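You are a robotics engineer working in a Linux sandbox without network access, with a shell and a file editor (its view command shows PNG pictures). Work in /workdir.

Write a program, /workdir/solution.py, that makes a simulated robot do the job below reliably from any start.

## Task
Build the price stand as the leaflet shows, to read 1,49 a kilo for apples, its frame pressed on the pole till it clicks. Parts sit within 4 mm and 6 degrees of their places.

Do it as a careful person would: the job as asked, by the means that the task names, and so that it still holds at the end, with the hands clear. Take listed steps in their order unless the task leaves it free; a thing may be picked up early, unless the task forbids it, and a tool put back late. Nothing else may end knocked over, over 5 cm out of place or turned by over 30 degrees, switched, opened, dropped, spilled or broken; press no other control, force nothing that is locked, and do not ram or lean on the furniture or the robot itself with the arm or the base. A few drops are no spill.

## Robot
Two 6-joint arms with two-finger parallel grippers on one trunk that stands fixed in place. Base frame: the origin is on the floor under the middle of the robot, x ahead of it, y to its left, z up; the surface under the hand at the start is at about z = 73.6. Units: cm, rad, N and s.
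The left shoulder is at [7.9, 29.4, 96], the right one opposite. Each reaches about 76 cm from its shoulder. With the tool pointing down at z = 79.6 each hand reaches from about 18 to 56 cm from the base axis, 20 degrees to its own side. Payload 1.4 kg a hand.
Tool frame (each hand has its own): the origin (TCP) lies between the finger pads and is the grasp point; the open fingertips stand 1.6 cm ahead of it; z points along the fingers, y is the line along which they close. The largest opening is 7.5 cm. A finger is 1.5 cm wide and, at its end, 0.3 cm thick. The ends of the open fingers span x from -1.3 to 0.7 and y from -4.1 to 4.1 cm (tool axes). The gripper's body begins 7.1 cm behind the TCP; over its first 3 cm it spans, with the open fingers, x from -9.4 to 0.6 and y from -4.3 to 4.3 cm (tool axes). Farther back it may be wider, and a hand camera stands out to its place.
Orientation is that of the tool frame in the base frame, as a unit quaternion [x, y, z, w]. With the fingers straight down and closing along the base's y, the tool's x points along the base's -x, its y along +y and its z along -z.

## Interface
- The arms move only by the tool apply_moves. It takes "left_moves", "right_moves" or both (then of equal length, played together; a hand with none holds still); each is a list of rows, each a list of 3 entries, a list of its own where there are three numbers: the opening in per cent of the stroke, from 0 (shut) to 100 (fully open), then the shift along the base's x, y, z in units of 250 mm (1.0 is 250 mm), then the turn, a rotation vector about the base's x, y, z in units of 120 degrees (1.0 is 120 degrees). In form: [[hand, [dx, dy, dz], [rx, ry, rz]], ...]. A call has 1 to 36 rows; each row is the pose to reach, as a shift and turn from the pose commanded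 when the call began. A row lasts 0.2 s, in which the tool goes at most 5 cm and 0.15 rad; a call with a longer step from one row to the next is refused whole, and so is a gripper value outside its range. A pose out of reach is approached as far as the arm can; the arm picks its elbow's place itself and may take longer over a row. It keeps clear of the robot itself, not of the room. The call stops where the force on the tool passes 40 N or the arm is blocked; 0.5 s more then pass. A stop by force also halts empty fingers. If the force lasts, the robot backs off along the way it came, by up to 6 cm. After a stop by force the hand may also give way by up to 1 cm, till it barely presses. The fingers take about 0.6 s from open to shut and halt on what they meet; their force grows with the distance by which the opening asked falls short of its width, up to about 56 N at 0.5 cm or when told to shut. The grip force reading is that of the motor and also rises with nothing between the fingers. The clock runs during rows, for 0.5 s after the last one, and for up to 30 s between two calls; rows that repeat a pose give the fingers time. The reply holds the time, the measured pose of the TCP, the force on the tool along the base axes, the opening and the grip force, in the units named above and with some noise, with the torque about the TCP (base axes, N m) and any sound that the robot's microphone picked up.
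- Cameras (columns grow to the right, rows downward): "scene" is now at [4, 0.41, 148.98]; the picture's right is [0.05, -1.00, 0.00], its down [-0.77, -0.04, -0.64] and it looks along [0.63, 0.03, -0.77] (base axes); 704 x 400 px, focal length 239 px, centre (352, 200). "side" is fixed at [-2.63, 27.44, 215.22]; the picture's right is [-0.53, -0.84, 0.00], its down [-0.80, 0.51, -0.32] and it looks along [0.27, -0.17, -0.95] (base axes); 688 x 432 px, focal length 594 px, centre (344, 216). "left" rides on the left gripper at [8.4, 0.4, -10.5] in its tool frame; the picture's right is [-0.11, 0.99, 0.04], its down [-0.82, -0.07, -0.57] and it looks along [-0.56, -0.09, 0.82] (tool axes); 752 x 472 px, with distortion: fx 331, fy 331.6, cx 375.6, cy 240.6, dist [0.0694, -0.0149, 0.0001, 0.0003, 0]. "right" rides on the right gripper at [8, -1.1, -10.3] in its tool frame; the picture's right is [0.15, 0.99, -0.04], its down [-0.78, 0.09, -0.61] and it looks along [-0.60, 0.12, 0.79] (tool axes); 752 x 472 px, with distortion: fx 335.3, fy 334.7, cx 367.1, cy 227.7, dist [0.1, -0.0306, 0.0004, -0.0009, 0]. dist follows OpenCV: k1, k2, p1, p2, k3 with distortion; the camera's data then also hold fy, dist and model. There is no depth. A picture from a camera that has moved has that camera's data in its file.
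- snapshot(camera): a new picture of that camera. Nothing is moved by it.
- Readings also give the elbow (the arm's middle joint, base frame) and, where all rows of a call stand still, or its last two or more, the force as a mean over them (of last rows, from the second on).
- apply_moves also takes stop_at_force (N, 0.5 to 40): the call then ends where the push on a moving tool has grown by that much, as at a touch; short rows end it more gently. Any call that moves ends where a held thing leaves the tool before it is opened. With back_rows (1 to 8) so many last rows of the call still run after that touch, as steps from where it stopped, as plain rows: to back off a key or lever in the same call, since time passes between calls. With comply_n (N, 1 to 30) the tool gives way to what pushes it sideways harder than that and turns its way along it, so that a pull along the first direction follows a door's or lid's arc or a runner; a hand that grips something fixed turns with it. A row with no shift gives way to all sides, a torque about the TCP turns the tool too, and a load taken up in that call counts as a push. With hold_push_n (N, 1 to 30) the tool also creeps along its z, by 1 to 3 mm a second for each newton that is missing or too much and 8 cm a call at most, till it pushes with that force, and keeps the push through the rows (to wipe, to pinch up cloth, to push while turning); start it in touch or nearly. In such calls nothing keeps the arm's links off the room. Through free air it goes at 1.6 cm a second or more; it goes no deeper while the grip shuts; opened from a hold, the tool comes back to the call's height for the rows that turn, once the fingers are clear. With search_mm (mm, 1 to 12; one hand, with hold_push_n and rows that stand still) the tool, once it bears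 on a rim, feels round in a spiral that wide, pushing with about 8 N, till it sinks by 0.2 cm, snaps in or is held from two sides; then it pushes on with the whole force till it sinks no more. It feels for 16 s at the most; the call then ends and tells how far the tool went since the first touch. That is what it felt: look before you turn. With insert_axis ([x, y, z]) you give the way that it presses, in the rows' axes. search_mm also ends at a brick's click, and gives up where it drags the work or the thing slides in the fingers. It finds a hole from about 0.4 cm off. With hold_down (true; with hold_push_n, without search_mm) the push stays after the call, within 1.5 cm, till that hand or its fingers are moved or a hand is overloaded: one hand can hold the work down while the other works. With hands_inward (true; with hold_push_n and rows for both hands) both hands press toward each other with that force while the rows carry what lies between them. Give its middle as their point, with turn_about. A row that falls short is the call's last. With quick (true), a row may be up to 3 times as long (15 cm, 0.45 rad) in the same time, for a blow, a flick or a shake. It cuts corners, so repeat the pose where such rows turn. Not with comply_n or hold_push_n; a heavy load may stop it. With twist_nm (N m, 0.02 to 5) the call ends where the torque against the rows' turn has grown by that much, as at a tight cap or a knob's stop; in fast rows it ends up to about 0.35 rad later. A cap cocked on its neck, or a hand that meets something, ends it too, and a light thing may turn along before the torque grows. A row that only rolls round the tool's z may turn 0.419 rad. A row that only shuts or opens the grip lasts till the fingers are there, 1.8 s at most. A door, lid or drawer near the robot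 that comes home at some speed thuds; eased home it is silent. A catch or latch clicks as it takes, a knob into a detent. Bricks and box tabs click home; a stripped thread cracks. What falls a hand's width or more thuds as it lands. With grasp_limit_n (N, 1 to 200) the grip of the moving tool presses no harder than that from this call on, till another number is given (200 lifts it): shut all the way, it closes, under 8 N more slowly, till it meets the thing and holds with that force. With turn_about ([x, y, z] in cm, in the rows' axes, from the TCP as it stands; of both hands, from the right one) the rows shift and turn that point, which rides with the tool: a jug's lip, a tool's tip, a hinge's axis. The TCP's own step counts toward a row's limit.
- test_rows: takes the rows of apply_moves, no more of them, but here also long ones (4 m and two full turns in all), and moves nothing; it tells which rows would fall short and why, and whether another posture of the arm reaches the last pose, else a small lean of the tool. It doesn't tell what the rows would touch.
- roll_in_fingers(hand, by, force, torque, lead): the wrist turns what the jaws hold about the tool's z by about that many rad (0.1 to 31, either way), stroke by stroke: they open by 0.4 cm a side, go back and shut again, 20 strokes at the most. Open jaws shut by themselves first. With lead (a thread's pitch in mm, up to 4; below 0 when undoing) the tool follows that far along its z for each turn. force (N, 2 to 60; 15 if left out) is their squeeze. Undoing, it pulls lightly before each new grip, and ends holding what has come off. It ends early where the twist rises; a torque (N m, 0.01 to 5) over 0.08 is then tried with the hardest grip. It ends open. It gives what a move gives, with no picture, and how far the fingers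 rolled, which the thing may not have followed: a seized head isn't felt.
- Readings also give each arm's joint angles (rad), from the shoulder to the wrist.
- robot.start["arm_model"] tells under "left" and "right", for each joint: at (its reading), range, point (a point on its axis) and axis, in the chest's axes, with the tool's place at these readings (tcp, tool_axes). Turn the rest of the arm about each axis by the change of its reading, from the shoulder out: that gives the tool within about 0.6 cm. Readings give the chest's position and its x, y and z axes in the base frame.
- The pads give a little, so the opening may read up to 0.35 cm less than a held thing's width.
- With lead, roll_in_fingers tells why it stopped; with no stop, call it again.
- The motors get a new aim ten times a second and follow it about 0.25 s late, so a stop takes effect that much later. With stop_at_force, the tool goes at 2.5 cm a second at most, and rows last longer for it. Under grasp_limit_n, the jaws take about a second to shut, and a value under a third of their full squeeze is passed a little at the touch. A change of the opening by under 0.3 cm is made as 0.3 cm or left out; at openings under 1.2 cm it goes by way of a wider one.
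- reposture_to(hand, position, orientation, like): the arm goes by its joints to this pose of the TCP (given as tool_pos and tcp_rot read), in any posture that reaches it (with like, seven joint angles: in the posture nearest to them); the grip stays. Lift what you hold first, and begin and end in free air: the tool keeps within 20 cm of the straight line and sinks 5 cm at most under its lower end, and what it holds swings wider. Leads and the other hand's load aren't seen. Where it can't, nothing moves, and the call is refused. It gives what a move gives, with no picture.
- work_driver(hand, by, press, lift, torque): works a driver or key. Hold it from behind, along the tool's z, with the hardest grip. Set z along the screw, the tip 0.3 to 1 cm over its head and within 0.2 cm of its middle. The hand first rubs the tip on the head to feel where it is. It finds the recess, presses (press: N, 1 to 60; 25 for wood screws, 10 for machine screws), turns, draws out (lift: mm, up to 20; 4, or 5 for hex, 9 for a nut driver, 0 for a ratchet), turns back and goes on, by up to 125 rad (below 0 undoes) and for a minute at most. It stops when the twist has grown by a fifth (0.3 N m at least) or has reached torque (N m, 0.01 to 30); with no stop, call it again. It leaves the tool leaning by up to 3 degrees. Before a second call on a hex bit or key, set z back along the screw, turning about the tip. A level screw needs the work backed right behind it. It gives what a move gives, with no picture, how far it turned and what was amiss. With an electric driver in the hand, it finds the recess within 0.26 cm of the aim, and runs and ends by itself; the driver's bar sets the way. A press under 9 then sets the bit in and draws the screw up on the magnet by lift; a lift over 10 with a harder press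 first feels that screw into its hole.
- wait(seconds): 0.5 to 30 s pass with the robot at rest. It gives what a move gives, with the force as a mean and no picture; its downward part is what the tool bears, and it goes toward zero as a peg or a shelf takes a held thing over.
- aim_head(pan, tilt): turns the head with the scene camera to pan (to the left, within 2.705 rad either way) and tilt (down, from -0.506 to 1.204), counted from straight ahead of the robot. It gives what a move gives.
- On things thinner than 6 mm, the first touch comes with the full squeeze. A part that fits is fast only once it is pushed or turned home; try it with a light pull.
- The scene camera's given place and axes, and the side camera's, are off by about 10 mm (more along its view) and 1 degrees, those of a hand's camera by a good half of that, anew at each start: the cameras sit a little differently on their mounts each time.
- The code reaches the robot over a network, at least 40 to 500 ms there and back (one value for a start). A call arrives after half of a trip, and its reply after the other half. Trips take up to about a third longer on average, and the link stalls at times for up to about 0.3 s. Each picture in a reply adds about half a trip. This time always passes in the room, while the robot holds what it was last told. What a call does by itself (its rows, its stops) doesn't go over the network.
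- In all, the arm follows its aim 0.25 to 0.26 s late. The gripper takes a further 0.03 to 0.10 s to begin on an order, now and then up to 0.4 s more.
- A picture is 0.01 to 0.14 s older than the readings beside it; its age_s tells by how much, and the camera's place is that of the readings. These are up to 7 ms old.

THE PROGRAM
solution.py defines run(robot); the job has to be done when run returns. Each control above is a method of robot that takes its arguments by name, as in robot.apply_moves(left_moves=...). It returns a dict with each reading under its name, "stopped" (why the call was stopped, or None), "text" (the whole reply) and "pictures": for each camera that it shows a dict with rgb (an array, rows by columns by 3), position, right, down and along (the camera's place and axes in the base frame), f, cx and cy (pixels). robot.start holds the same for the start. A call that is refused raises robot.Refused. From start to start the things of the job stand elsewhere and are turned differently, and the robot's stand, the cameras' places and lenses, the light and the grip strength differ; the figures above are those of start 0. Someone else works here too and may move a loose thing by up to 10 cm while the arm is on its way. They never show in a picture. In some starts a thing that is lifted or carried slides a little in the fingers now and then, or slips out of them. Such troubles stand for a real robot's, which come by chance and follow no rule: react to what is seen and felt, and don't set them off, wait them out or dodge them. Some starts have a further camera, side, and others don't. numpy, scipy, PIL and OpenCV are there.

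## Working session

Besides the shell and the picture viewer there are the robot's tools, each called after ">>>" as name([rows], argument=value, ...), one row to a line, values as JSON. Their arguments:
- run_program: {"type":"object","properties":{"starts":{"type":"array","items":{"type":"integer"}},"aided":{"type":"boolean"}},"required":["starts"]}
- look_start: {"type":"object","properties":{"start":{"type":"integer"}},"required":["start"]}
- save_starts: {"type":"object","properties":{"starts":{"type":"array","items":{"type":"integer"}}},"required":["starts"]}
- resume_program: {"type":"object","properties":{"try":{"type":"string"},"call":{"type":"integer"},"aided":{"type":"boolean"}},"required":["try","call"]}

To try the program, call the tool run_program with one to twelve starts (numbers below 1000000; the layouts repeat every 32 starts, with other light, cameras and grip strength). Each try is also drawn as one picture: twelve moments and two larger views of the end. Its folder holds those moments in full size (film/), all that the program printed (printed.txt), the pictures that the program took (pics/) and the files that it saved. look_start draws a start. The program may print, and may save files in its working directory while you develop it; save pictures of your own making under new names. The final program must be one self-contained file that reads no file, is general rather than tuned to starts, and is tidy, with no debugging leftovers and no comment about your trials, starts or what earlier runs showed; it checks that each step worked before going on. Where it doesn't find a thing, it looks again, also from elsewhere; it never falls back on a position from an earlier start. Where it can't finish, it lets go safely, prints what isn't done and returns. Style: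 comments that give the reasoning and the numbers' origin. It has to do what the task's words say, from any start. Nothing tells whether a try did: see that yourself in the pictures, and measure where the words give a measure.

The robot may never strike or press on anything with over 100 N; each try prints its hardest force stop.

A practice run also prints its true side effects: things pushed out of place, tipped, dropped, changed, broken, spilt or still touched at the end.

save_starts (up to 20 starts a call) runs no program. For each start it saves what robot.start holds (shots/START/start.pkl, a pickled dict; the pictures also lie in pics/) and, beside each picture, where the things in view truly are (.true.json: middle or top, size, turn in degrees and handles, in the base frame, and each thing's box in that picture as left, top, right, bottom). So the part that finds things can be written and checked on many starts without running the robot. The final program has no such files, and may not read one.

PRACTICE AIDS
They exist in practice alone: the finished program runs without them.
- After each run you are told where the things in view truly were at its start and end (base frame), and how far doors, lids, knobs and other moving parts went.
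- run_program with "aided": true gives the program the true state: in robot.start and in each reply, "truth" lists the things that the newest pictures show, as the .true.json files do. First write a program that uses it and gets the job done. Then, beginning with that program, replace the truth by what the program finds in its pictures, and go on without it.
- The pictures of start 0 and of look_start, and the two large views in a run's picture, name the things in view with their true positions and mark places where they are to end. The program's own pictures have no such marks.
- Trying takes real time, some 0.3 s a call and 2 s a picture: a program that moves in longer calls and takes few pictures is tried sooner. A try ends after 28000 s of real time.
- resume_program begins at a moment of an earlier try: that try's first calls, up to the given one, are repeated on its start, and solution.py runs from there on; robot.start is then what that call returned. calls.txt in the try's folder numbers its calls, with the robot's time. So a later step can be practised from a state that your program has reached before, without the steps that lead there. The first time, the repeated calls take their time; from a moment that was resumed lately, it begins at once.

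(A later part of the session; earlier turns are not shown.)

```bash
cd /workdir; cat src/d_world.py
```

```text
# ---------------------------------------------------------------- the things
# Boxes (x0, x1, y0, y1, z0, z1, rounding), measured by fitting them to close
# pictures. All parts share one scale, which is found at each start. A part's
# origin is the middle of its bottom; its front looks along -y.

def block(x, y, z0, z1, rounding=0.03, at=(0, 0)):
    return [[at[0] - x, at[0] + x, at[1] - y, at[1] + y, z0, z1, rounding]]


def ring(outer, inner, z0, z1, at=(0, 0)):
    (X, Y), (x, y) = outer, inner
    return [b for s in (-1, 1) for b in block((X - x) / 2, Y, z0, z1, at=(at[0] + s * (X + x) / 2, at[1]))
            + block(x, (Y - y) / 2, z0, z1, at=(at[0], at[1] + s * (Y + y) / 2))]


def frame_boxes():
    """Socket, floor, back wall, middle wall, front lip, then the posts."""
    boxes = [[-9.45, 9.45, *b] for b in ([-1.08, 1.1, 2, 2.75], [0.65, 0.94, 2.75, 7.4],
                                         [-0.26, 0.16, 2.75, 6.63], [-1.08, -0.77, 2.75, 3.3])]
    for x in (-4.6, 0, 4.6):
        boxes += [[x - 0.245, x + 0.245, -0.77, -0.26, 2.75, 5.82], [x - 0.55, x + 0.55, -1.08, -0.77, 3.3, 5.82]]
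    for s in (-1, 1):
        boxes += [[*sorted([s * 9.45, s * inner]), *b] for inner, b in (
            (9.05, [0.16, 0.65, 2.75, 7.4]), (9.0, [-0.77, -0.26, 2.75, 5.82]), (8.65, [-1.08, -0.77, 3.3, 5.82]))]
    return ring((1.09, 1.09), (0.535, 0.535), 0, 2) + [b + [0.04] for b in boxes]


SLOTS = [(x, y) for y in (-4, 4) for x in (-7.2, 0, 7.2)]
POLE_HOLDER, CARD_HOLDER, PEG = (11.3, 0), (-3, 4.25), (-3, -2.2)
PLATES = ("foot", "board", "rack")
BOXES = {
    "foot": block(6.5, 6.5, 0, 0.8, 0.37) + ring((1.297, 1.297), (0.735, 0.735), 0.8, 3.19),
    "pole": block(0.7, 0.7, 0, 7, 0.05) + block(0.5, 0.5, 7, 8.6, 0.1),
    "frame": frame_boxes(),
    "tile": block(2, 0.2, 0, 5.8),
    "card": block(9, 0.2, 0, 12.5),
    "board": block(13.5, 6, 0, 1, 0.17) + ring((9.75, 0.78), (9.25, 0.3), 1, 3.35, CARD_HOLDER)
    + ring((1.6, 1.6), (0.85, 0.85), 1, 3, POLE_HOLDER) + block(0.5, 0.5, 1, 2.6, at=PEG),
    "rack": block(10.5, 6, 0, 1, 0.18) + [b for at in SLOTS for b in ring((2.65, 0.77), (2.18, 0.32), 1, 2.8, at)],
    "leaflet": block(21, 0.2, 0, 28),
}
# Fewer and fuller boxes, for keeping clear.
HULLS = {
    **BOXES,
    "foot": BOXES["foot"][:1] + block(1.3, 1.3, 0.8, 3.2),
    "frame": block(1.09, 1.09, 0, 2) + block(9.45, 1.09, 2, 5.82) + block(9.45, 0.6, 5.82, 7.4, at=(0, 0.34)),
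    "board": BOXES["board"][:1] + BOXES["board"][-1:] + block(9.75, 0.78, 1, 3.35, at=CARD_HOLDER)
    + block(1.6, 1.6, 1, 3, at=POLE_HOLDER),
    "rack": BOXES["rack"][:1] + [b for at in SLOTS for b in block(2.65, 0.77, 1, 2.8, at=at)],
    "leaflet": block(21.5, 1.5, 0, 28.5, at=(0, 1)) + block(21.5, 8, 0, 8, at=(0, 8)),
}
# The robot's own platform, the mast of its head and the feet of its arms.
TRUNK = [[-12, 16.7, -45, 45, 60, 89.5], [-9, 3, -5, 5, 89, 160], [2, 10, 26, 34, 89, 97], [2, 10, -34, -26, 89, 97]]


class Joint:
    """Where a part belongs: its seat on its parent, that deep under the rim.

    The fits have half a millimetre of play, less than the arms can hit. So a part
    finds the opening by touch, on a `way` of x, y, height over the rim, share of
    the tilt about its corner, and yaw. The way overshoots by some millimetres,
    which the soft arm takes up."""

    def __init__(self, parent, seat, depth, way, corner=0, tilt=(0, 0)):
        self.parent, self.seat, self.depth = parent, seat, depth
        self.way, self.corner, self.tilt = way, vec(corner, 0, 0), vec(*tilt, 0)

    def poses(self, scale):
        """The way as poses in the seat's axes."""
        return [shift(x, y, z + self.depth * scale) @ turn(share * self.tilt + yaw * UP, scale * self.corner)
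                for x, y, z, share, yaw in self.way]


def pocket(x):
    """A tile comes tilted and off to one side, slides down along the middle wall
    till its low corner is in, is drawn sideways against the post and set upright."""
    return Joint("frame", (x, -0.515, 2.75), 3.07, corner=-2, tilt=(0.04, -0.15), way=[
        (0.6, -0.35, 1.3, 1, -0.04), (0.6, -0.35, 0.3, 1, -0.04), (0.6, 0.6, 0.2, 1, -0.04),
        (0.6, 0.6, -0.5, 1, -0.04), (-0.7, 0.6, -0.6, 1, -0.04), (-0.7, 0.6, -0.6, 0.8, 0.04),
        (-0.4, 0.4, -1.1, 0, 0.02), (0, 0.1, -1.3, 0, 0)])


# A square peg rubs round on the rim, ever wider and harder, till it drops in.
SPIRAL = [(0, 0, 0.6, 0, 0), (0, 0, -0.25, 0, 0),
          *[(r * np.cos(15 * np.pi * r), r * np.sin(15 * np.pi * r), -0.1 - r, 0, 0) for r in np.linspace(0.2, 0.6, 19)],
          (0, 0, -0.7, 0, 0), (0, 0, -1.2, 0, 0)]
# In the leaflet's order.
JOINTS = {
    "foot": Joint("table", (0, 0, 0), 0, [(0, 0, 1.5, 0, 0)]),
    "pole": Joint("foot", (0, 0, 0.8), 2.39, SPIRAL),
    "frame": Joint("pole", (0, 0, 7), 1.6, SPIRAL),
    "tile one": pocket(-6.9), "tile four": pocket(-2.3), "tile nine": pocket(2.3), "tile kilo": pocket(6.9),
    # The card comes up against the tiles' backs, then slides down along the back wall.
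    "card": Joint("frame", (0, 0.405, 2.75), 4.65, corner=9, tilt=(0, 0.085), way=[
        (-0.6, 0.4, 1.7, 1, 0), (-0.6, 0.4, 0.6, 1, 0), (-0.6, -0.8, 0.5, 1, 0), (-0.6, -0.8, -0.4, 1, 0),
        (-0.6, 0.6, -0.45, 1, 0), (-0.6, 0.6, -1, 1, 0), (0.7, 0.5, -1.1, 1, 0), (0.5, 0.3, -1.6, 0, 0),
        (0, 0, -2, 0, 0)]),
}


def kind_of(name):
    return name.split()[0]


class World:
    """Where the things are believed to be, and the room that they leave."""

    def __init__(self, scale, table):
        self.scale, self.table = scale, table
        self.shapes = {kind: Shape(boxes, self.size(kind)) for kind, boxes in BOXES.items()}
        self.poses = {}
        self.rests = {}     # name: (what it rests on, how loosely, its seat there if it has one)

    def size(self, name):
        return 1 if name == "leaflet" else self.scale

    def shape(self, name):
        return self.shapes[kind_of(name)]

    def at(self, x, y, z):
        """A shift given in the parts' nominal measures."""
        return shift(x * self.scale, y * self.scale, z * self.scale)

    def level(self, M):
        """The nearest pose that stands flat on the table."""
        return shift(*M[:2, 3], self.table) @ rz(yaw_of(M))

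    def hull(self, name):
        return np.array(HULLS[kind_of(name)])[:, :6] * self.size(name)

    def over(self, name, points):
        """Which of the points are over a thing's plate."""
        return np.all(abs(apply(inv(self.poses[name]), points)[..., :2]) < self.hull(name)[0, [1, 3]], axis=-1)

    def ground(self, points):
        """The height of the table, or of the plate, under each point."""
        return self.table + sum(self.over(n, points) * self.hull(n)[0, 5] for n in PLATES if n in self.poses)

    def bearer(self, name):
        middle = apply(self.poses[name], self.shape(name).middle)
        return next((n for n in PLATES if n in self.poses and self.over(n, middle)), "table")

    def move(self, name, M):
        """Puts a thing elsewhere, with all that rests on it."""
        for other, (parent, _, _) in self.rests.items():
            if parent == name and other in self.poses:
                self.move(other, M @ inv(self.poses[name]) @ self.poses[other])
        self.poses[name] = M

    def family(self, name):
        """A thing and all that rests on it."""
        return [name] + [n for other, rest in self.rests.items() if rest[0] == name for n in self.family(other)]

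    def company(self, name):
        """All that rests, directly or not, on the same thing as this one."""
        parent = self.rests[name][0]
        return self.company(parent) if parent in self.poses else self.family(name)

    def balls(self, name, M=np.eye(4), radius=0.2):
        """Small balls along the edges of a thing's hull."""
        points = []
        for box in self.hull(name):
            lo, hi = box[0::2] + radius, np.maximum(box[1::2] - radius, box[0::2] + radius)
            axes = [np.linspace(a, b, int(np.ceil((b - a) / 2.5 - 0.1)) + 1) for a, b in zip(lo, hi)]
            points += list(np.transpose(grid(*axes)))
        return placed(M, np.c_[points, np.full(len(points), radius)])

    def room(self, balls, without=(), only=None, table=True):
        """The least gap between the balls and the things, for each set of balls."""
        names = [n for n in only or self.poses if n not in without]
        boxes = [(self.poses[n], box) for n in names for box in self.hull(n)]
        gap = np.full(balls.shape[:-1], 9.0)
        if only is None:
            boxes += [(np.eye(4), np.array(box)) for box in TRUNK]
            if table:
                gap = np.minimum(gap, balls[..., 2] - balls[..., 3] - self.table)
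        points, radii, gap = balls[..., :3].reshape(-1, 3), balls[..., 3].ravel(), gap.ravel()
        for M, box in boxes:
            beyond = np.abs(apply(inv(M @ shift(*(box[0::2] + box[1::2]) / 2)), points)) - (box[1::2] - box[0::2]) / 2
            outside = np.maximum(beyond, 0)
            gap = np.minimum(gap, np.sqrt(np.einsum("ij,ij->i", outside, outside)) - radii)
        return gap.reshape(balls.shape[:-1]).min(-1)


def gap_between(a, b):
    """The least gap between two sets of balls."""
    squares = (np.sum(a[..., :3] ** 2, -1)[..., :, None] + np.sum(b[..., :3] ** 2, -1)[..., None, :]
               - 2 * a[..., :3] @ np.swapaxes(b[..., :3], -1, -2))
    return (np.sqrt(np.maximum(squares, 0)) - a[..., :, None, 3] - b[..., None, :, 3]).min((-1, -2))


def arm_gap(a, b):
    """The room between two arms' balls. The robot itself halts when links or
    hand bodies come within 4 cm of each other."""
    return np.minimum(gap_between(a, b), gap_between(a[..., :16, :], b[..., :16, :]) - 3.5)


def find_route(start, goal, room, rng):
    """Corners of a way in joint space on which `room` stays at 2 cm, or near the
    ends at what it is there. Corners are drawn round the two ends and between
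    them, mostly with the shoulder drawn back, which lifts the hand."""
    reach = vec(40, 40, 35, 25, 20, 12)     # cm that a rad of each joint moves the hand
    ends = np.minimum(room(np.array([start, goal])) - 0.25, 2)

    def length(a, b):
        return norm((b - a) * reach, axis=-1)

    def free(a, b):
        for step in (12, 1.5):
            path = np.linspace(a, b, int(length(a, b) / step) + 3)[1:-1]
            need = np.minimum(ends[0] + 0.1 * length(start, path), ends[1] + 0.1 * length(path, goal))
            if np.any(room(path) < np.minimum(need, 2)):
                return False
        return True

    if free(start, goal):
        return [goal]
    middles = start + rng.choice([0, 0, 0.25, 0.5, 0.75, 1, 1], (1000, 1)) * (goal - start)
    spread = rng.uniform(0.2, 1.6, (1000, 1)) * (rng.normal(size=(1000, 6)) * [0.25, 0.2, 0.3, 0.3, 0.25, 0.3]
                                                 - [0, 0.3, 0, 0, 0, 0])
    corners = np.clip(middles + spread, LOWEST + 0.1, HIGHEST - 0.1)
    corners = corners[room(corners) > 2.5]
    trees = [[start]], [[goal]]
    for corner in sorted(corners, key=lambda q: length(start, q) + length(q, goal))[::2]:
        ways = []
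        for tree in trees:
            nearest = sorted(tree[1:], key=lambda way: length(way[-1], corner) + 10 * len(way))[:1]
            way = next((way + [corner] for way in tree[:1] + nearest if free(way[-1], corner)), None)
            if way:
                tree.append(way)
                ways.append(way)
        if len(ways) == 2:
            return ways[0][1:] + ways[1][-2::-1]
    return None
```

```bash
cd /workdir; cat src/e_rig.py src/f_survey.py
```

```text
# ------------------------------------------------------- moving and looking
# How loosely a thing rests: standard deviations of three shifts and three turns.

ON_TABLE = (0.4, 0.4, 0.03, 0.003, 0.003, 0.03)
STANDING = (0.15, 0.15, 0.02, 0.04, 0.02, 0.04)
LYING = (0.4, 0.4, 0.4, 0.05, 0.05, 0.05)
# Between the pads, in the tool's axes: a part can only slide and turn along them.
GRIPPED = (0.3, 0.04, 0.3, 0.012, 0.06, 0.012)
# What the readings may be off by, at the tool; measured against the cameras.
READING = vec(0.6, 0.6, 0.6, 0.04, 0.04, 0.04)
HEAD_READING = vec(1, 1, 1.5, 0.02, 0.02, 0.02)
TABLE = 73.6    # the nominal height; the robot may stand 1 cm higher or lower
FOUND = 0.33    # share of matching edge points; clutter gives about 0.2
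# The finger's outline that faces the hand camera: x, thickness behind the pad, z.
FINGER_LINE = np.array([[0.92, 1.99, -5.08], [0.76, 0.62, -1.4], [0.55, 0.26, 1.53], [0.55, 0, 1.53],
                        [-0.53, 0, 1.57], [-1.8, 0, 0.15], [-4.14, 0, -3.5]])
HAND_CORNERS = np.transpose(grid([-9.4, 0.8], [-6.2, 6.2], [-10, -6.6]))
# Swung outward, the arms hide nothing of the table from the head.
PARKED = {"left": vec(0.85, 0, 1.6, 1.2, 0, 0), "right": vec(-0.85, 0, 1.6, 1.2, 0, 0)}


class Rig:
    """Both arms, the cameras and what they have found out about the things."""

    def __init__(self, robot):
        self.robot = robot
        self.left, self.right = self.arms = Arm(robot, "left"), Arm(robot, "right")
        self.left.other, self.right.other = self.right, self.left
        self.rng = np.random.default_rng(0)
        self.world = World(1.0, TABLE)
        self.head, self.head_error = None, np.eye(4)    # its camera as read, and the true one in those axes

    def view(self, camera):
        return View(self.robot.snapshot(camera=camera)["pictures"][camera])

    def place(self, name):
        """A thing's pose; a held one goes with its hand."""
        for arm in self.arms:
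            if arm.held:
                self.world.move(arm.held, arm.tool @ arm.in_hand)
        return self.world.poses.get(name)

    def room(self, arm, q, width=None, without=(), alone=False):
        """The least gap round the arm at these joint angles, with what it holds
        or else with an empty hand of that width. `alone` leaves the other arm out."""
        self.place(None)
        if width is None:
            # A heavy part sways and sags, so it gets a millimetre more for each newton.
            load = self.world.balls(arm.held, arm.in_hand) + [0, 0, 0, 0.15 * arm.load] if arm.held else ()
            balls, without = arm.balls(q, max(arm.width, arm.opening), load), (arm.held, *without)
        else:
            balls = arm.balls(q, width)
        gap = self.world.room(balls, without)
        gap = np.minimum(gap, gap_between(balls[..., :2, :], balls[..., 9:, :]) + 1)
        if not alone:
            other = arm.other
            gap = np.minimum(gap, arm_gap(balls, other.balls(other.q, other.width)))
        return gap

    def strain(self, arm, tools, widths, without=(), alone=True):
        """The cost of each tool pose: it grows as slack and room run out."""
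        q, slack = arm.joints(tools)
        cost, near = np.full(slack.shape, np.inf), slack > 0
        if near.any():
            room = self.room(arm, q[near], np.broadcast_to(widths, slack.shape)[near], without, alone)
            cost[near] = np.where(room > 0.1, 2 / (0.5 + slack[near]) + 0.4 / np.maximum(room, 0.1), np.inf)
        return cost

    def go(self, arm, goal):
        """Takes an arm to these joint angles on a free way."""
        route = find_route(arm.q, goal, lambda q: self.room(arm, q), self.rng)
        if route is None:
            raise Trouble(f"no free way for the {arm.side} arm")
        arm.travel(route)

    def park(self, arm):
        if np.abs(arm.q - PARKED[arm.side]).max() > 0.2:
            self.go(arm, PARKED[arm.side])

    def hiders(self, arm, own):
        """The arm's parts as (shape, pose, margin), for its own camera or another."""
        fingers = [Solid(piece * [1, s, 1]) for piece in finger_corners(arm.width) for s in (1, -1)]
        parts = [(finger, arm.tool, 0.07 if own else 0.25) for finger in fingers] + [(Solid(HAND_CORNERS), arm.tool, 0.2)]
        return parts if own else parts + [(Balls(arm.balls(arm.q, arm.width)[:16]), np.eye(4), 0.3)]

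    def face(self, arm, points, merit, distances, without=(), busy=None):
        """Takes the hand's camera to where it sees the points, if it can. `merit`
        rates the directions from the points to the camera. The other arm is left
        room to go on to the joint angles `busy`."""
        middle, other = np.mean(points, axis=0), arm.other
        azimuth, elevation, distance = grid(np.arange(24) * np.pi / 12, rad([8, 20, 32, 45, 60, 75]), distances)
        eyes = shift(*middle) @ rz(azimuth) @ ry(-elevation) @ shift(distance, 0, 0) @ ry(-np.pi / 2)
        # The fingers fill one half of the picture, so aim 14 degrees off its middle.
        tools = eyes[:, None] @ rz(np.arange(12) * np.pi / 6) @ rx(-0.25) @ inv(arm.mount)
        q, slack = arm.joints(tools)
        self.place(None)
        hiders = self.hiders(other, False) + [
            (self.world.shape(n), M, 0) for n, M in self.world.poses.items() if n not in without]
        score = np.full(slack.shape, -np.inf)
        for i in np.flatnonzero(slack.max(1) > 1):
            eye = eyes[i, :3, 3]
            hidden = np.any([s.hides(apply(inv(M), eye), apply(inv(M), points), m) for s, M, m in hiders], axis=0)
            score[i] = merit(unit(eye - middle)) - 2 * hidden.mean() - 0.01 * distance[i]
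        score = np.where(slack > 1, score - 0.05 * norm(q - arm.q, axis=-1), -np.inf).ravel()
        q = q.reshape(-1, 6)[np.argsort(-score)[:np.isfinite(score).sum()]]
        q = q[arm_gap(arm.balls(q, arm.width), other.balls(other.q if busy is None else busy, STROKE)) > 3]
        for goal in q[self.room(arm, q) > 3][:12:2] if len(q) else ():
            route = find_route(arm.q, goal, lambda q: self.room(arm, q), self.rng)
            if route:
                arm.travel(route)
                return True
        return False

    def calibrate(self, arm, view):
        """The camera's given place in the hand is about 0.5 cm off. Its own
        fingers show the true one, which is what grasping needs."""
        fit = Fit()
        fit.add_view("camera", view, arm.mount)
        fit.tie("base", "camera", (0.4, 0.4, 0.7, 0.01, 0.01, 0.01))
        line = FINGER_LINE + [0, arm.width / 2, 0]
        fit.add_body("fingers", Outline([line, line * [1, -1, 1]]), np.eye(4), on="base")
        starts = [{"camera": shift(x, y, z) @ arm.mount} for z in (-1.2, 0, 1.2)
                  for x, y in ((0, 0), (0.5, 0), (-0.5, 0), (0, 0.5), (0, -0.5))]
        best_of(fit, starts, (16, 8, 4, 2))
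        return fit.quality()[0], fit.poses["camera"]

    def scene(self, names, views, without=(), margin=0.3):
        """A fit of the cameras and the named things, tied as they rest. The other
        things only hide."""
        world, fit = self.world, Fit()
        self.place(None)
        fit.views = views
        if "scene" in views:
            fit.poses["scene"] = self.head @ self.head_error
            fit.tie("base", "scene", HEAD_READING, self.head)
        for arm in self.arms:
            fit.poses[arm.side] = arm.camera
            fit.tie("base", arm.side, arm.doubt * READING, at=inv(arm.mount))
            for own, seen_by in ((True, arm), (False, arm.other)):
                for shape, M, spare in self.hiders(arm, own):
                    fit.add_block(shape, M, spare, arm.side, [seen_by.side])
        for name, M in world.poses.items():
            if name in names:
                fit.add_body(name, world.shape(name), M)
            elif name not in without:
                fit.add_block(world.shape(name), M, margin)
        for name in names:
            parent, sigma, seat = world.rests[name]
            arm = next((arm for arm in self.arms if arm.side == parent), None)
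            if arm:
                fit.tie(parent, name, GRIPPED, inv(arm.mount) @ arm.squared(), at=inv(arm.in_hand))
            elif parent in names:
                fit.tie(parent, name, sigma, seat)
            else:
                fit.tie("base", name, sigma, world.level(world.poses[name]) if sigma is ON_TABLE else None)
        return fit

    def look(self, arms, names, focus=()):
        """Fits new pictures from these hands and learns from them where the
        tools and the named things are. Those in focus may have slid a little;
        they have to be found. Returns how well each thing matched."""
        fit = self.scene(names, {arm.side: self.view(arm.side) for arm in arms})
        for arm in arms:
            marks = [n for n in names if n != arm.held]
            if marks:
                found = search(fit, arm.side, marks, arm.doubt, self.rng, int(2 + 5 * arm.doubt))
                starts = [{arm.side: M} for M in [arm.camera] + found]
                for start in starts if arm.held in names else ():
                    start[arm.held] = start[arm.side] @ inv(arm.mount) @ arm.in_hand
                views, fit.views = fit.views, {arm.side: fit.views[arm.side]}
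                best_of(fit, starts, (7, 4, 3), marks)
                fit.views = views
        fit.solve((5, 3, 2))
        for name in focus:
            best_of(fit, [{}] + [{name: M} for M in self.alternatives(fit, name)], (3, 2), [name])
        self.last = fit
        quality = {name: fit.quality(name)[0] for name in names}
        # A thing that is hidden from here is vouched for by what it stands with.
        missing = [name for name in focus if quality[name] < FOUND and (
            fit.quality(name)[1] > 8 or max(quality.get(n, 0) for n in self.world.company(name)) < FOUND)]
        if missing:
            raise Trouble(f"the {' and the '.join(missing)} can't be seen where expected")
        for arm in self.arms:
            arm.error = inv(forward(arm.side, arm.q)) @ fit.poses[arm.side] @ inv(arm.mount)
            if arm in arms and (len(arms) == 2 or names != [arm.held]):
                arm.checked = forward(arm.side, arm.q)
            if arm.held in names:
                arm.in_hand = inv(arm.tool) @ fit.poses[arm.held]
        for name in sorted(names, key=lambda n: -len(self.world.family(n))):
            self.world.move(name, fit.poses[name])
        return quality

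    def alternatives(self, fit, name, count=3):
        """Other likely poses of a thing within the play of its rest. Thin parts
        have pairs of close edges, between which a local fit can slip."""
        _, _, _, weight = next(tie for tie in fit.ties if tie[1] == name)
        steps = self.rng.normal(size=(1500, 6)) * self.rng.uniform(0.3, 2.5, (1500, 1)) @ np.linalg.inv(weight).T
        poses = fit.poses[name] @ pose(Rotation.from_rotvec(steps[:, 3:]).as_matrix(), steps[:, :3])
        corners = self.world.balls(name)[:, :3]
        chosen = [fit.poses[name]]
        for M in poses[np.argsort(-fit.rate(name, poses))[:60]]:
            if len(chosen) <= count and norm(apply(np.array(chosen), corners) - apply(M, corners), axis=2).max(1).min() > 0.3:
                chosen.append(M)
        return chosen[1:]


# ------------------------------------------------------------ finding things

def ramp(x, a, b):
    return np.clip((x - a) / (b - a), 0, 1)


def tints(view, camera, table):
    """Soft masks of the things' colours. They are judged by log ratios against
    the table's own colour, which cancels the light's and the camera's cast."""
    x, y = grid(range(22, 60, 2), range(-44, 45, 2))
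    local = apply(inv(camera), np.c_[x, y, np.full(len(x), table)])
    pixels = view.project(local[local[:, 2] > 1])
    colours = np.array(sorted(view.sample(view.rgb, pixels[None, view.usable(pixels)])[0].astype(float), key=sum))
    # Things and fingers cover up to half of these points, and all are darker.
    top = np.median(colours[int(0.6 * len(colours)):], axis=0)
    r, g, b = np.log((cv2.GaussianBlur(view.rgb, (0, 0), 0.8) + 4.0) / (top + 4)).astype(np.float32).transpose(2, 0, 1)
    light, neutral = (r + g + b) / 3, ramp(np.maximum(abs(r - g), g - b), 0.25, 0.12)
    return {"dark": neutral * ramp(light, -0.35, -0.6), "pale": neutral * ramp(light, -0.9, -0.6),
            "grey": neutral * ramp(b - r, 0.04, 0.11) * ramp(light, -0.7, -0.45),
            "wood": ramp(r - b, 0.1, 0.22) * ramp(r - g, -0.1, 0), "yellow": ramp(r - b, 0.55, 0.85),
            "green": ramp(g - r, 0.08, 0.2) * ramp(g - b, -0.1, 0), "red": r - g,
            "print": ramp(cv2.GaussianBlur(neutral * abs(light - cv2.GaussianBlur(light, (0, 0), 3)), (0, 0), 5), 0.02, 0.08)}


# What a thing shows from afar: one or two rectangles as tint, middle and half sides.
PATCHES = {
    "foot": [("dark", (0, 0, 0.8), (6.5, 6.5, 0))],
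    "board": [("wood", (0, 0, 1), (13.5, 6, 0)), ("green", (*CARD_HOLDER, 8), (9, 0, 4))],
    "rack": [("wood", (0, 0, 1), (10.5, 6, 0)), ("yellow", (0, 0, 5), (9, 5, 0))],
    "leaflet": [("print", (0, 0, 14), (21, 0, 14))],
    "frame": [("grey", (0, 0, 4.7), (9.45, 0, 2.7)), ("grey", (0, 0, 1), (1, 0, 1))],
    "pole": [("dark", (0, 0, 7.8), (0.5, 0, 0.8)), ("pale", (0, 0, 4.5), (0.7, 0, 2.5))],
    "tile": [("yellow", (0, 0, 2.9), (2, 0, 2.9))],
    "card": [("green", (0, 0, 6.25), (9, 0, 6.25))],
}
# How it can rest: its turn about x in degrees, and the height of its origin.
STANCES = {"foot": [(0, 0)], "board": [(0, 0)], "rack": [(0, 0)], "leaflet": [(-19, 0)], "frame": [(90, 1.3), (-90, 1.3)],
           "pole": [(0, 0), (90, 0.7)], "tile": [(0, 0), (90, 0.2)], "card": [(0, 0), (90, 0.2)]}
HOLDERS = {"tile": ("rack", SLOTS), "pole": ("board", [POLE_HOLDER]), "card": ("board", [CARD_HOLDER])}
# Into how many equal turns about z its shape falls.
SYMMETRY = {"foot": 4, "pole": 4, "rack": 2, "tile": 2, "card": 2}


class Survey(Rig):
    """Finding things by their colours first and then by their edges."""

    def paint(self, fit, v, name):
        """A function that rates poses of a thing by the colours in a view. Where
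        known things or the fingers may hide it, the colour counts half."""
        world, view, camera = self.world, fit.views[v], fit.poses[v]
        masks, kind = tints(view, camera, world.table), kind_of(name)
        covered, taken = 1 - view.free, np.zeros_like(view.free)
        corners = [(covered, apply(arm.tool, piece * [1, s, 1])) for arm in self.arms if arm.side == v
                   for piece in finger_corners(arm.width) + [HAND_CORNERS] for s in (1, -1)]
        corners = [(taken, points) for _, points in corners]
        for other in set(world.poses) - {name}:
            alike = PATCHES[kind_of(other)][0][0] == PATCHES[kind][0][0] or other == "leaflet"
            corners += [(taken if alike else covered, apply(world.poses[other], np.transpose(grid(*box.reshape(3, 2)))))
                        for box in np.array(BOXES[kind_of(other)])[:, :6] * world.size(other)]
        for image, points in corners:
            cv2.fillConvexPoly(image, cv2.convexHull(view.project(apply(inv(camera), points)).astype(np.int32)), 1)

        def look_up(mask, poses, points):
            pixels = view.project(apply(inv(camera) @ poses, points * world.size(name)))
            x, y = np.moveaxis(np.clip(pixels + 0.5, 0, [view.width - 1, view.height - 1]).astype(int), -1, 0)
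            return mask[y, x].mean(-1)

        def rate(poses, middle_only=False):
            scores = []
            for tint, middle, half in PATCHES[kind]:
                plain = masks[tint] * (1 - taken) * view.free
                if middle_only:
                    return look_up(plain, poses, middle + np.transpose(grid(*[np.unique([-h, 0, h]) * 0.6 for h in half])))
                steps = np.transpose(grid(*[np.linspace(-1, 1, 5) if h else [0] for h in half]))
                rim = steps[abs(steps).max(1) == 1] * (half + min(0.3 + 0.1 * max(half), 1.3) * np.ones(3))
                scores.append(look_up(np.maximum(plain, 0.5 * (covered | taken)), poses, middle + 0.85 * steps * half)
                              - 0.6 * look_up(plain, poses, middle + rim))
            return 0.7 * scores[0] + 0.3 * scores[-1]

        return rate

    def guesses(self, fit, v, name, around, radius):
        """The likeliest distinct poses of a thing within a radius, by colour."""
        world, kind, rate = self.world, kind_of(name), self.paint(fit, v, name)
        step = 0.4 if kind in ("pole", "tile") else 1
        x, y = grid(*[np.arange(c - radius, c + radius, step) for c in around[:2]])
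        spots = shift(x, y, world.table)[(x > 17) & (np.hypot(x - around[0], y - around[1]) < radius)]
        if len(STANCES[kind]) > 1:
            spots[:, 2, 3] = world.ground(spots[:, :3, 3])
        poses = []
        for angle, height in STANCES[kind]:
            stance = world.at(0, 0, height) @ rx(rad(angle))
            stance = shift(*-apply(stance, world.size(name) * vec(*PATCHES[kind][0][1]))[:2], 0) @ stance
            share = rate(spots @ rz(-np.pi / 2) @ stance, True)
            likely = spots[np.argsort(-share)[:min(np.sum(share > 0.2), 1500)]]
            yaws = rad(np.arange(0, 360 / (SYMMETRY.get(kind, 1) if angle == 0 else 1), 7.5))
            poses += list((likely[:, None] @ rz(yaws) @ stance).reshape(-1, 4, 4))
        poses, chosen = np.reshape(poses, (-1, 4, 4)), []
        score, corners = rate(poses), apply(poses, np.transpose(grid(*world.hull(name)[0].reshape(3, 2))) + UP)
        while len(chosen) < 6 and len(poses) and score.max() > 0.3:
            i = np.argmax(score)
            chosen.append(poses[i])
            score[norm(corners - corners[i], axis=2).max(1) < 4 * step] = 0
        return chosen, rate

    def seek(self, views, v, name, around, radius):
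        """Looks for a thing by its colour in one of the views and fits its edges in
        all of them. A thing that is found is put into the world."""
        world, kind, best = self.world, kind_of(name), None
        fit = self.scene([], views, without=world.family(name), margin=0.1)
        guesses, rate = self.guesses(fit, v, name, around, radius)
        parent, spots = HOLDERS.get(kind, (None, []))
        seats = [world.at(*spot, 1) for spot in spots]
        tries = [(M, None) for M in guesses] + [(world.poses[parent] @ seat, seat) for seat in seats]
        for M, seat in tries:
            if rate(M[None])[0] < 0.3:
                continue
            upright = M[2, 2] > 0.9
            fit.ties = []
            fit.add_body(name, world.shape(name), M)
            fit.tie("base", name, STANDING if seat is not None else (1, 1, 0.1, 0.02, 0.02, 0.15) if upright else 2 * vec(*LYING))
            for camera in views:
                fit.tie("base", camera, (0.01, 0.01, 0.01, 0.001, 0.001, 0.001))
            fit.solve((4, 3, 2))
            best_of(fit, [{}] + [{name: other} for other in self.alternatives(fit, name, 2)], (3, 2))
            colour, edges = rate(fit.poses[name][None])[0], fit.quality(name)[0]
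            self.note(name, fit.poses[name], seat, colour, edges)
            if colour > 0.4 and edges > 0.2 and (best is None or colour + edges + 0.1 * (seat is not None) > best[0]):
                best = colour + edges + 0.1 * (seat is not None), fit.poses[name], seat
        if best is None:
            return False
        _, M, seat = best
        if name in world.poses:
            twins = M @ rz(2 * np.pi * np.arange(4) / SYMMETRY.get(kind, 1))
            world.move(name, twins[np.argmin(apart(twins, world.poses[name])[1])])
        else:
            world.poses[name] = M
        if seat is not None:
            world.rests[name] = (parent, STANDING, seat)
        elif STANCES[kind] == [(0, 0)]:
            world.rests[name] = ("table", ON_TABLE, None)
        else:
            world.rests[name] = (world.bearer(name), STANDING if M[2, 2] > 0.98 else LYING, None)
        return True

    def note(self, *a):
        pass
```

```bash
cd /workdir; cat src/g_hands.py src/h_job.py
```

```text
# ------------------------------------------------------------------ grasping

class Grasps:
    """All the ways to hold a kind of part, as arrays: the tool's pose in the
    part's axes, a lean that the part is given first, the width between the pads,
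    the opening to come with, and a cost."""

    def __init__(self, world, kind):
        rows = []

        def add(points, axes, pitches, width, cost, depth=0.0, leans=(0,), spare=2.6):
            for point, roll, pitch, lean in itertools.product(points, (0, np.pi), rad(pitches), rad(leans)):
                tool = world.at(*point) @ axes @ rz(roll) @ ry(pitch) @ shift(0, 0, -depth)
                opening = min(width * world.scale + spare + 2 * point[2] * abs(lean), STROKE)
                rows.append((tool, rx(lean), width * world.scale, opening,
                             cost + pitch ** 2 + 20 * abs(lean) + (0.1 * abs(point[0]) if kind == "card" else 0)))

        across = rz(np.pi / 2) @ DOWN
        if kind == "foot":
            for axes in (DOWN, across):
                add([(0, 0, 2.3)], axes, range(-50, 51, 10), 2.594, 0, depth=0.6)
        if kind == "pole":
            for axes in (DOWN, across):
                add([(0, 0, 5.8)], axes, range(-90, 91, 15), 1.4, 0)
        if kind == "frame":
            # By its faces over the socket, to mount it; across its height or by
            # the socket, to lift it off its front.
            add([(0, -0.07, 5.3)], DOWN, range(-20, 21, 10), 2.02, 0)
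            for y, cost in ((1.0, 1), (1.4, 2)):
                add([(x, y, 4.7) for x in (-7, -5.5, 5.5, 7)], rx(np.pi / 2), range(-50, 51, 10), 5.4, cost, spare=1.7)
            add([(0, 0.1, 0.9)], rx(np.pi / 2) @ rz(np.pi / 2), range(-60, 61, 10), 2.18, 4, depth=1.1)
        if kind == "tile":
            add([(0, 0, 5.0)], DOWN, range(-40, 41, 10), 0.4, 0, depth=0.6, leans=(-6, 0, 6))
            add([(0, 0, 5.0)], across, range(-50, 51, 10), 4.0, 4, depth=0.8, spare=1.8)
        if kind == "card":
            add([(x, 0, 11) for x in (-7.5, -4, 0, 4, 7.5)], DOWN, range(-90, 91, 15), 0.4, 0,
                leans=(-12, -8, -4, 0, 4, 8, 12))
        self.tool, self.lean, self.width, self.opening, self.cost = map(np.array, zip(*rows))


# How far a part is lifted to get clear, and how far above its seat it may be let go.
LIFT = {"foot": 4, "pole": 3.5, "frame": 3, "tile": 3, "card": 3.5}
DROP = {"foot": 0, "pole": 0, "frame": 0, "tile": 2, "card": 0}
HOVER = shift(0, 0, 2.5)    # a part before its way in: more than the readings may be off
BACK = shift(0, 0, -6)      # the tool before a grasp: its fingertips are 3 cm or more from the part
# How well the open hand has to sit: along the pads it matters little.
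SNUG = vec(0.3, 0.1, 0.2, 0.02, 0.04, 0.02)
WEIGHT = {"foot": 10.5}     # N, as the arms feel it; the other parts weigh next to nothing
HANDOVER = 4                # cost of changing hands


class Hands(Survey):
    """Picking parts up and passing them from hand to hand."""

    def holder(self, name):
        return next((arm for arm in self.arms if arm.held == name), None)

    def pick_costs(self, arm, name, grasps):
        tools = self.place(name) @ grasps.lean @ grasps.tool
        ways = [tools, tools @ BACK] + [shift(0, 0, LIFT[kind_of(name)]) @ tools] * (not self.holder(name))
        strains = [self.strain(arm, way, grasps.opening, alone=not self.holder(name)) for way in ways]
        return grasps.cost + np.max(strains, axis=0)

    def put_costs(self, arm, name, tools, widths, goals):
        """The cost of putting a part down with each grasp, for each goal."""
        before, costs = self.place(name), []
        saved, arm.held, arm.other.held = (arm.held, arm.other.held), None, None
        for goal in goals:
            self.world.move(name, goal @ self.world.at(0, 0, DROP[kind_of(name)]))
            low, high = self.world.poses[name] @ tools, goal @ HOVER @ JOINTS[name].poses(self.world.scale)[0] @ tools
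            costs.append(np.max([self.strain(arm, way, widths + 1.4) for way in (high, low, low @ BACK)], axis=0))
        arm.held, arm.other.held = saved
        self.world.move(name, before)
        return np.array(costs)

    def meeting(self, giver, name, grasp, grasps, costs):
        """Joint angles at which the giver can hold a part out, in the air between
        the arms, so that the other hand gets it by a grasp of low cost."""
        taker = giver.other
        gap = gap_between(giver.hand(grasp, 6), taker.hand(grasps.tool, grasps.opening))
        costs = np.where((gap > 0.7) & (grasps.lean[:, 1, 2] == 0), costs + grasps.cost + 1 / np.maximum(gap, 0.7), np.inf)
        good = np.argsort(costs)[:min(20, np.isfinite(costs).sum())]
        parts = pose(Rotation.from_quat(self.rng.normal(size=(4000, 4))).as_matrix(),
                     self.rng.uniform((28, -10, 96), (44, 10, 108), (4000, 3)))
        q, slack = giver.joints(parts @ grasp)
        parts, q, slack = parts[slack > 3], q[slack > 3], slack[slack > 3]
        tools = parts[:, None] @ grasps.tool[good]
        theirs, spare = taker.joints(tools)
        spare = np.minimum(np.minimum(spare, taker.joints(tools @ BACK)[1]), slack[:, None])
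        cost = np.where(spare > 3, costs[good] + 6 / np.maximum(spare, 3) + 0.15 * norm(q - giver.q, axis=1)[:, None], np.inf)
        for i, j in zip(*np.unravel_index(np.argsort(cost, axis=None)[:min(300, np.isfinite(cost).sum())], cost.shape)):
            a, b = giver.balls(q[i], 6, self.world.balls(name, inv(grasp))), taker.balls(theirs[i, j], STROKE)
            if arm_gap(a[:16], b[:16]) > 1 and self.world.room(np.r_[a, b], without=[name]) > 3:
                return q[i]
        return None

    def options(self, name, grasps, goals):
        """Ways to take a part as (cost, arm, number of the grasp, the other arm's
        costs if it has to take over), the best first."""
        puts = {arm: self.put_costs(arm, name, grasps.tool, grasps.width, goals).min(0) for arm in self.arms}
        giver, options = self.holder(name), []
        for arm in self.arms:
            if arm is not giver:
                picks, theirs = self.pick_costs(arm, name, grasps), puts[arm.other]
                picks += 0.2 * norm(arm.joints(self.place(name) @ grasps.tool @ BACK)[0] - arm.q, axis=1)
                options += [(cost, arm, i, None) for i, cost in enumerate(picks + puts[arm])]
                if not giver:
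                    options += [(cost, arm, i, theirs) for i, cost in enumerate(picks + HANDOVER + theirs.min())]
        return sorted((option for option in options if np.isfinite(option[0])), key=lambda option: option[0])

    def fetch(self, name, goals):
        """Gets a part into a hand that can put it at one of the goals."""
        grasps = Grasps(self.world, kind_of(name))

        def choose():
            for _, arm, i, theirs in self.options(name, grasps, goals)[:40]:
                if theirs is None or self.meeting(arm, name, grasps.tool[i], grasps, theirs) is not None:
                    return arm, i
            raise Trouble(f"no hand can reach the {name}")

        arm = self.holder(name) or self.take(name, grasps, choose)
        if np.isinf(self.put_costs(arm, name, inv(arm.in_hand)[None], vec(arm.width), goals).min()):
            theirs = self.put_costs(arm.other, name, grasps.tool, grasps.width, goals).min(0)
            q = self.meeting(arm, name, inv(arm.in_hand), grasps, theirs)
            if q is None:
                raise Trouble(f"the {name} can't change hands")
            self.go(arm, q)
            self.look([arm], [name], [name])
            arm = self.take(name, grasps, choose)
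        self.park(arm.other)
        return arm

    def take(self, name, grasps, choose):
        """Grasps a part by sight and gets it clear of what held it. The grasp is
        chosen anew after the first look, which shows what the arm can truly reach."""
        marks, giver = self.world.company(name), self.holder(name)
        for _ in range(4):
            arm, i = choose()
            grasp, eyes = grasps.lean[i] @ grasps.tool[i], [arm, giver] if giver else [arm]
            arm.opening = grasps.opening[i]
            distance, angle = apart(arm.tool, self.place(name) @ grasp @ BACK)
            if distance < 3 and angle < 0.25 and arm.doubt < 0.25:
                break
            if not giver:
                self.park(arm.other)
            self.go(arm, arm.joints(self.place(name) @ grasp @ BACK)[0])
            self.look(eyes, marks, [name])
        arm.line(self.place(name) @ grasp @ shift(0, 0, -3.5))
        self.look(eyes, marks, [name])
        arm.settle(self.place(name) @ grasp @ shift(0, 0, -3.5), 2 * SNUG)
        arm.line(self.place(name) @ grasp, 0.7)
        self.look(eyes, marks, [name])
        arm.settle(self.place(name) @ grasp, SNUG)
        part = self.place(name) @ grasps.lean[i]
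        arm.grip(0)
        if not max(grasps.width[i] - 0.55, 0.03) < arm.width < grasps.width[i] + 0.35:
            arm.grip(grasps.opening[i])
            raise Trouble(f"the fingers didn't close on the {name} as they should")
        arm.held, arm.grasp, arm.in_hand = name, grasps.tool[i], inv(arm.tool) @ part
        arm.in_hand = arm.squared()
        self.world.rests[name] = (arm.side, GRIPPED, None)
        if giver:
            self.release(giver, 2.5)
            marks = [name]
        else:
            up = part[:3, 2] if part[2, 2] > 0.9 else UP
            arm.load = WEIGHT.get(name, 0) * self.world.scale ** 3
            arm.trace([shift(*LIFT[kind_of(name)] * up) @ arm.tool], 0.6)
        self.look([arm], [name] + [n for n in marks if n != name], [name])
        return arm

    def release(self, arm, by):
        """Opens the fingers by so much and draws the hand back."""
        arm.load = 0
        arm.grip(0)     # takes the strain off the joints first, or the hand would jump
        arm.held = None
        arm.grip(arm.width + by)
        arm.line(arm.tool @ shift(0, 0, -5), 0.8)


# ------------------------------------------------------------------- the job

SEATED = (0.03, 0.03, 0.03, 0.02, 0.02, 0.025)
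ENTERED = (0.04, 0.04, 0.6, 0.02, 0.02, 0.025)


class Job(Hands):
    """The leaflet's steps."""

    def seats(self, name):
        """A part's seats on its parent. The pole and the foot are square, so only
        the frame decides which way the stand faces."""
        seats = self.world.at(*JOINTS[name].seat) @ rz(np.arange(4) * np.pi / 2)
        if name == "frame":
            return seats[[np.argmin(apart(self.world.poses["pole"] @ seats, self.station)[1])]]
        return seats if name == "pole" else seats[:1]

    def effort(self, station):
        """The cost of the whole job with the stand at a station, by a dry run."""
        world, total, self.station = self.world, 0, station
        saved = dict(world.poses), dict(world.rests)
        world.poses["foot"] = station
        for name, joint in list(JOINTS.items())[1:]:
            goals = world.poses[joint.parent] @ self.seats(name)
            total += min([option[0] for option in self.options(name, Grasps(world, kind_of(name)), goals)[:1]] + [30])
            world.poses[name], world.rests[name] = goals[0], (joint.parent, SEATED, None)
        world.poses, world.rests = saved
        return total

    def choose_station(self):
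        """Where to build: a free spot that both arms reach well, with the stand
        facing the robot's right, so that tiles go in much as they stand in the rack."""
        world = self.world
        x, y, yaw = grid(range(28, 47, 2), range(-16, 17, 2), rad([-25, -45, -65]))
        stations = shift(x, y, world.table) @ rz(yaw)
        outline = np.r_[world.balls("foot"), world.balls("frame")]
        room = world.room(placed(stations, outline), only=[n for n in world.poses if n != "foot"])
        cost = np.where(room > 1.5, 0.1 * np.hypot(x - 33, y + 1) + abs(yaw + rad(45)) + 8 / np.maximum(room, 1), np.inf)
        chosen = [(M, -1.5) for M in world.poses["foot"] @ rz(np.arange(4) * np.pi / 2) if -1.6 < yaw_of(M) < 0]
        while len(chosen) < 5 and np.isfinite(cost.min()):
            i = np.argmin(cost)
            chosen.append((stations[i], 0))
            cost[np.hypot(x - x[i], y - y[i]) + 10 * abs(yaw - yaw[i]) < 5] = np.inf
        self.station = min(chosen, key=lambda option: self.effort(option[0]) + option[1])[0]

    def place_foot(self):
        world = self.world
        self.choose_station()
        goals = self.station @ rz(np.arange(4) * np.pi / 2)
        distance, angle = apart(goals, self.place("foot"))
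        if not self.holder("foot") and np.any((distance < 1) & (angle < 0.1)):
            return
        arm = self.fetch("foot", goals)
        goal = goals[np.argmin(self.put_costs(arm, "foot", inv(arm.in_hand)[None], vec(arm.width), goals))]
        self.go(arm, arm.joints(shift(0, 0, LIFT["foot"]) @ goal @ inv(arm.in_hand))[0])
        self.look([arm], ["foot"], ["foot"])
        arm.trace([shift(0, 0, z) @ world.level(self.place("foot")) @ inv(arm.in_hand) for z in (1.5, -0.8)], 0.5)
        world.move("foot", world.level(self.place("foot")))
        world.rests["foot"] = ("table", ON_TABLE, None)
        self.release(arm, 3)
        self.look([arm], ["foot"], ["foot"])

    def onlookers(self, arm, name, seat):
        """The hands that watch a part go in. The working hand's own camera sees a
        flat part edge-on and can mistake one wall for the next, so the other one
        looks on obliquely, best from the front."""
        def merit(direction):
            x, y, z = direction @ seat[:3, :3]
            return -abs(abs(y) - 0.6) - abs(z - 0.5) - 0.15 * y

        points = apply(seat @ self.world.at(0, 0, JOINTS[name].depth), np.transpose(grid([-4, 0, 4], [0], [-4, 0, 2])))
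        watching = self.face(arm.other, points, merit, (22, 27, 32), self.world.company("foot") + [name],
                             busy=arm.joints(seat @ inv(arm.in_hand))[0])
        return [arm, arm.other] if watching else [arm]

    def insert(self, name):
        world, joint = self.world, JOINTS[name]
        seats = self.seats(name)
        arm = self.fetch(name, world.poses[joint.parent] @ seats)
        seat = seats[np.argmin(self.put_costs(arm, name, inv(arm.in_hand)[None], vec(arm.width), world.poses[joint.parent] @ seats))]
        marks, way = world.company("foot") + [name], joint.poses(world.scale)

        def tool(M):
            return world.poses[joint.parent] @ seat @ M @ inv(arm.in_hand)

        def offset():
            self.look(eyes, marks, [name, joint.parent])
            print("off", deg(twist(inv(world.poses[joint.parent] @ seat) @ self.place(name))))
            return (inv(world.poses[joint.parent] @ seat) @ self.place(name))[:3, 3]

        self.go(arm, arm.joints(tool(HOVER @ way[0]))[0])
        self.mark(name)
        eyes = self.onlookers(arm, name, world.poses[joint.parent] @ seat)
        for _ in range(4):
            offset()
            arm.line(tool(way[0]), 0.5)
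            offset()
            arm.settle(tool(way[0]), vec(0.12, 0.12, 0.35, 0.025, 0.025, 0.015), arm.in_hand)
            arm.trace([tool(M) for M in way[1:]], 0.2)
            x, y, z = offset()
            print("try", len(eyes), np.round([x, y, z - joint.depth * world.scale], 2))
            if "snap" in arm.heard or (abs(x) < 0.4 and abs(y) < 0.3 and z < joint.depth * world.scale - 0.8):
                break
            arm.trace([shift(0, 0, way[0][2, 3] + 1 - z) @ arm.tool], 0.4)
        else:
            raise Trouble(f"the {name} doesn't go in")
        arm.trace([tool(shift(0, 0, 0.5 if kind_of(name) == "tile" else -0.4))], 0.3)
        for force in (12, 17, 22, 27, 32) if name == "frame" else ():
            if "snap" not in arm.heard:
                arm.press(force)
                print("try", force)
        if name == "frame" and "snap" not in arm.heard:
            raise Trouble("the frame doesn't click")
        world.move(name, self.place(name))
        world.rests[name] = (joint.parent, ENTERED, seat)
        self.release(arm, 1.2)
        world.poses[name] = world.poses[joint.parent] @ seat
        print("height", offset()[2])
        world.rests[name] = (joint.parent, SEATED, seat)
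```

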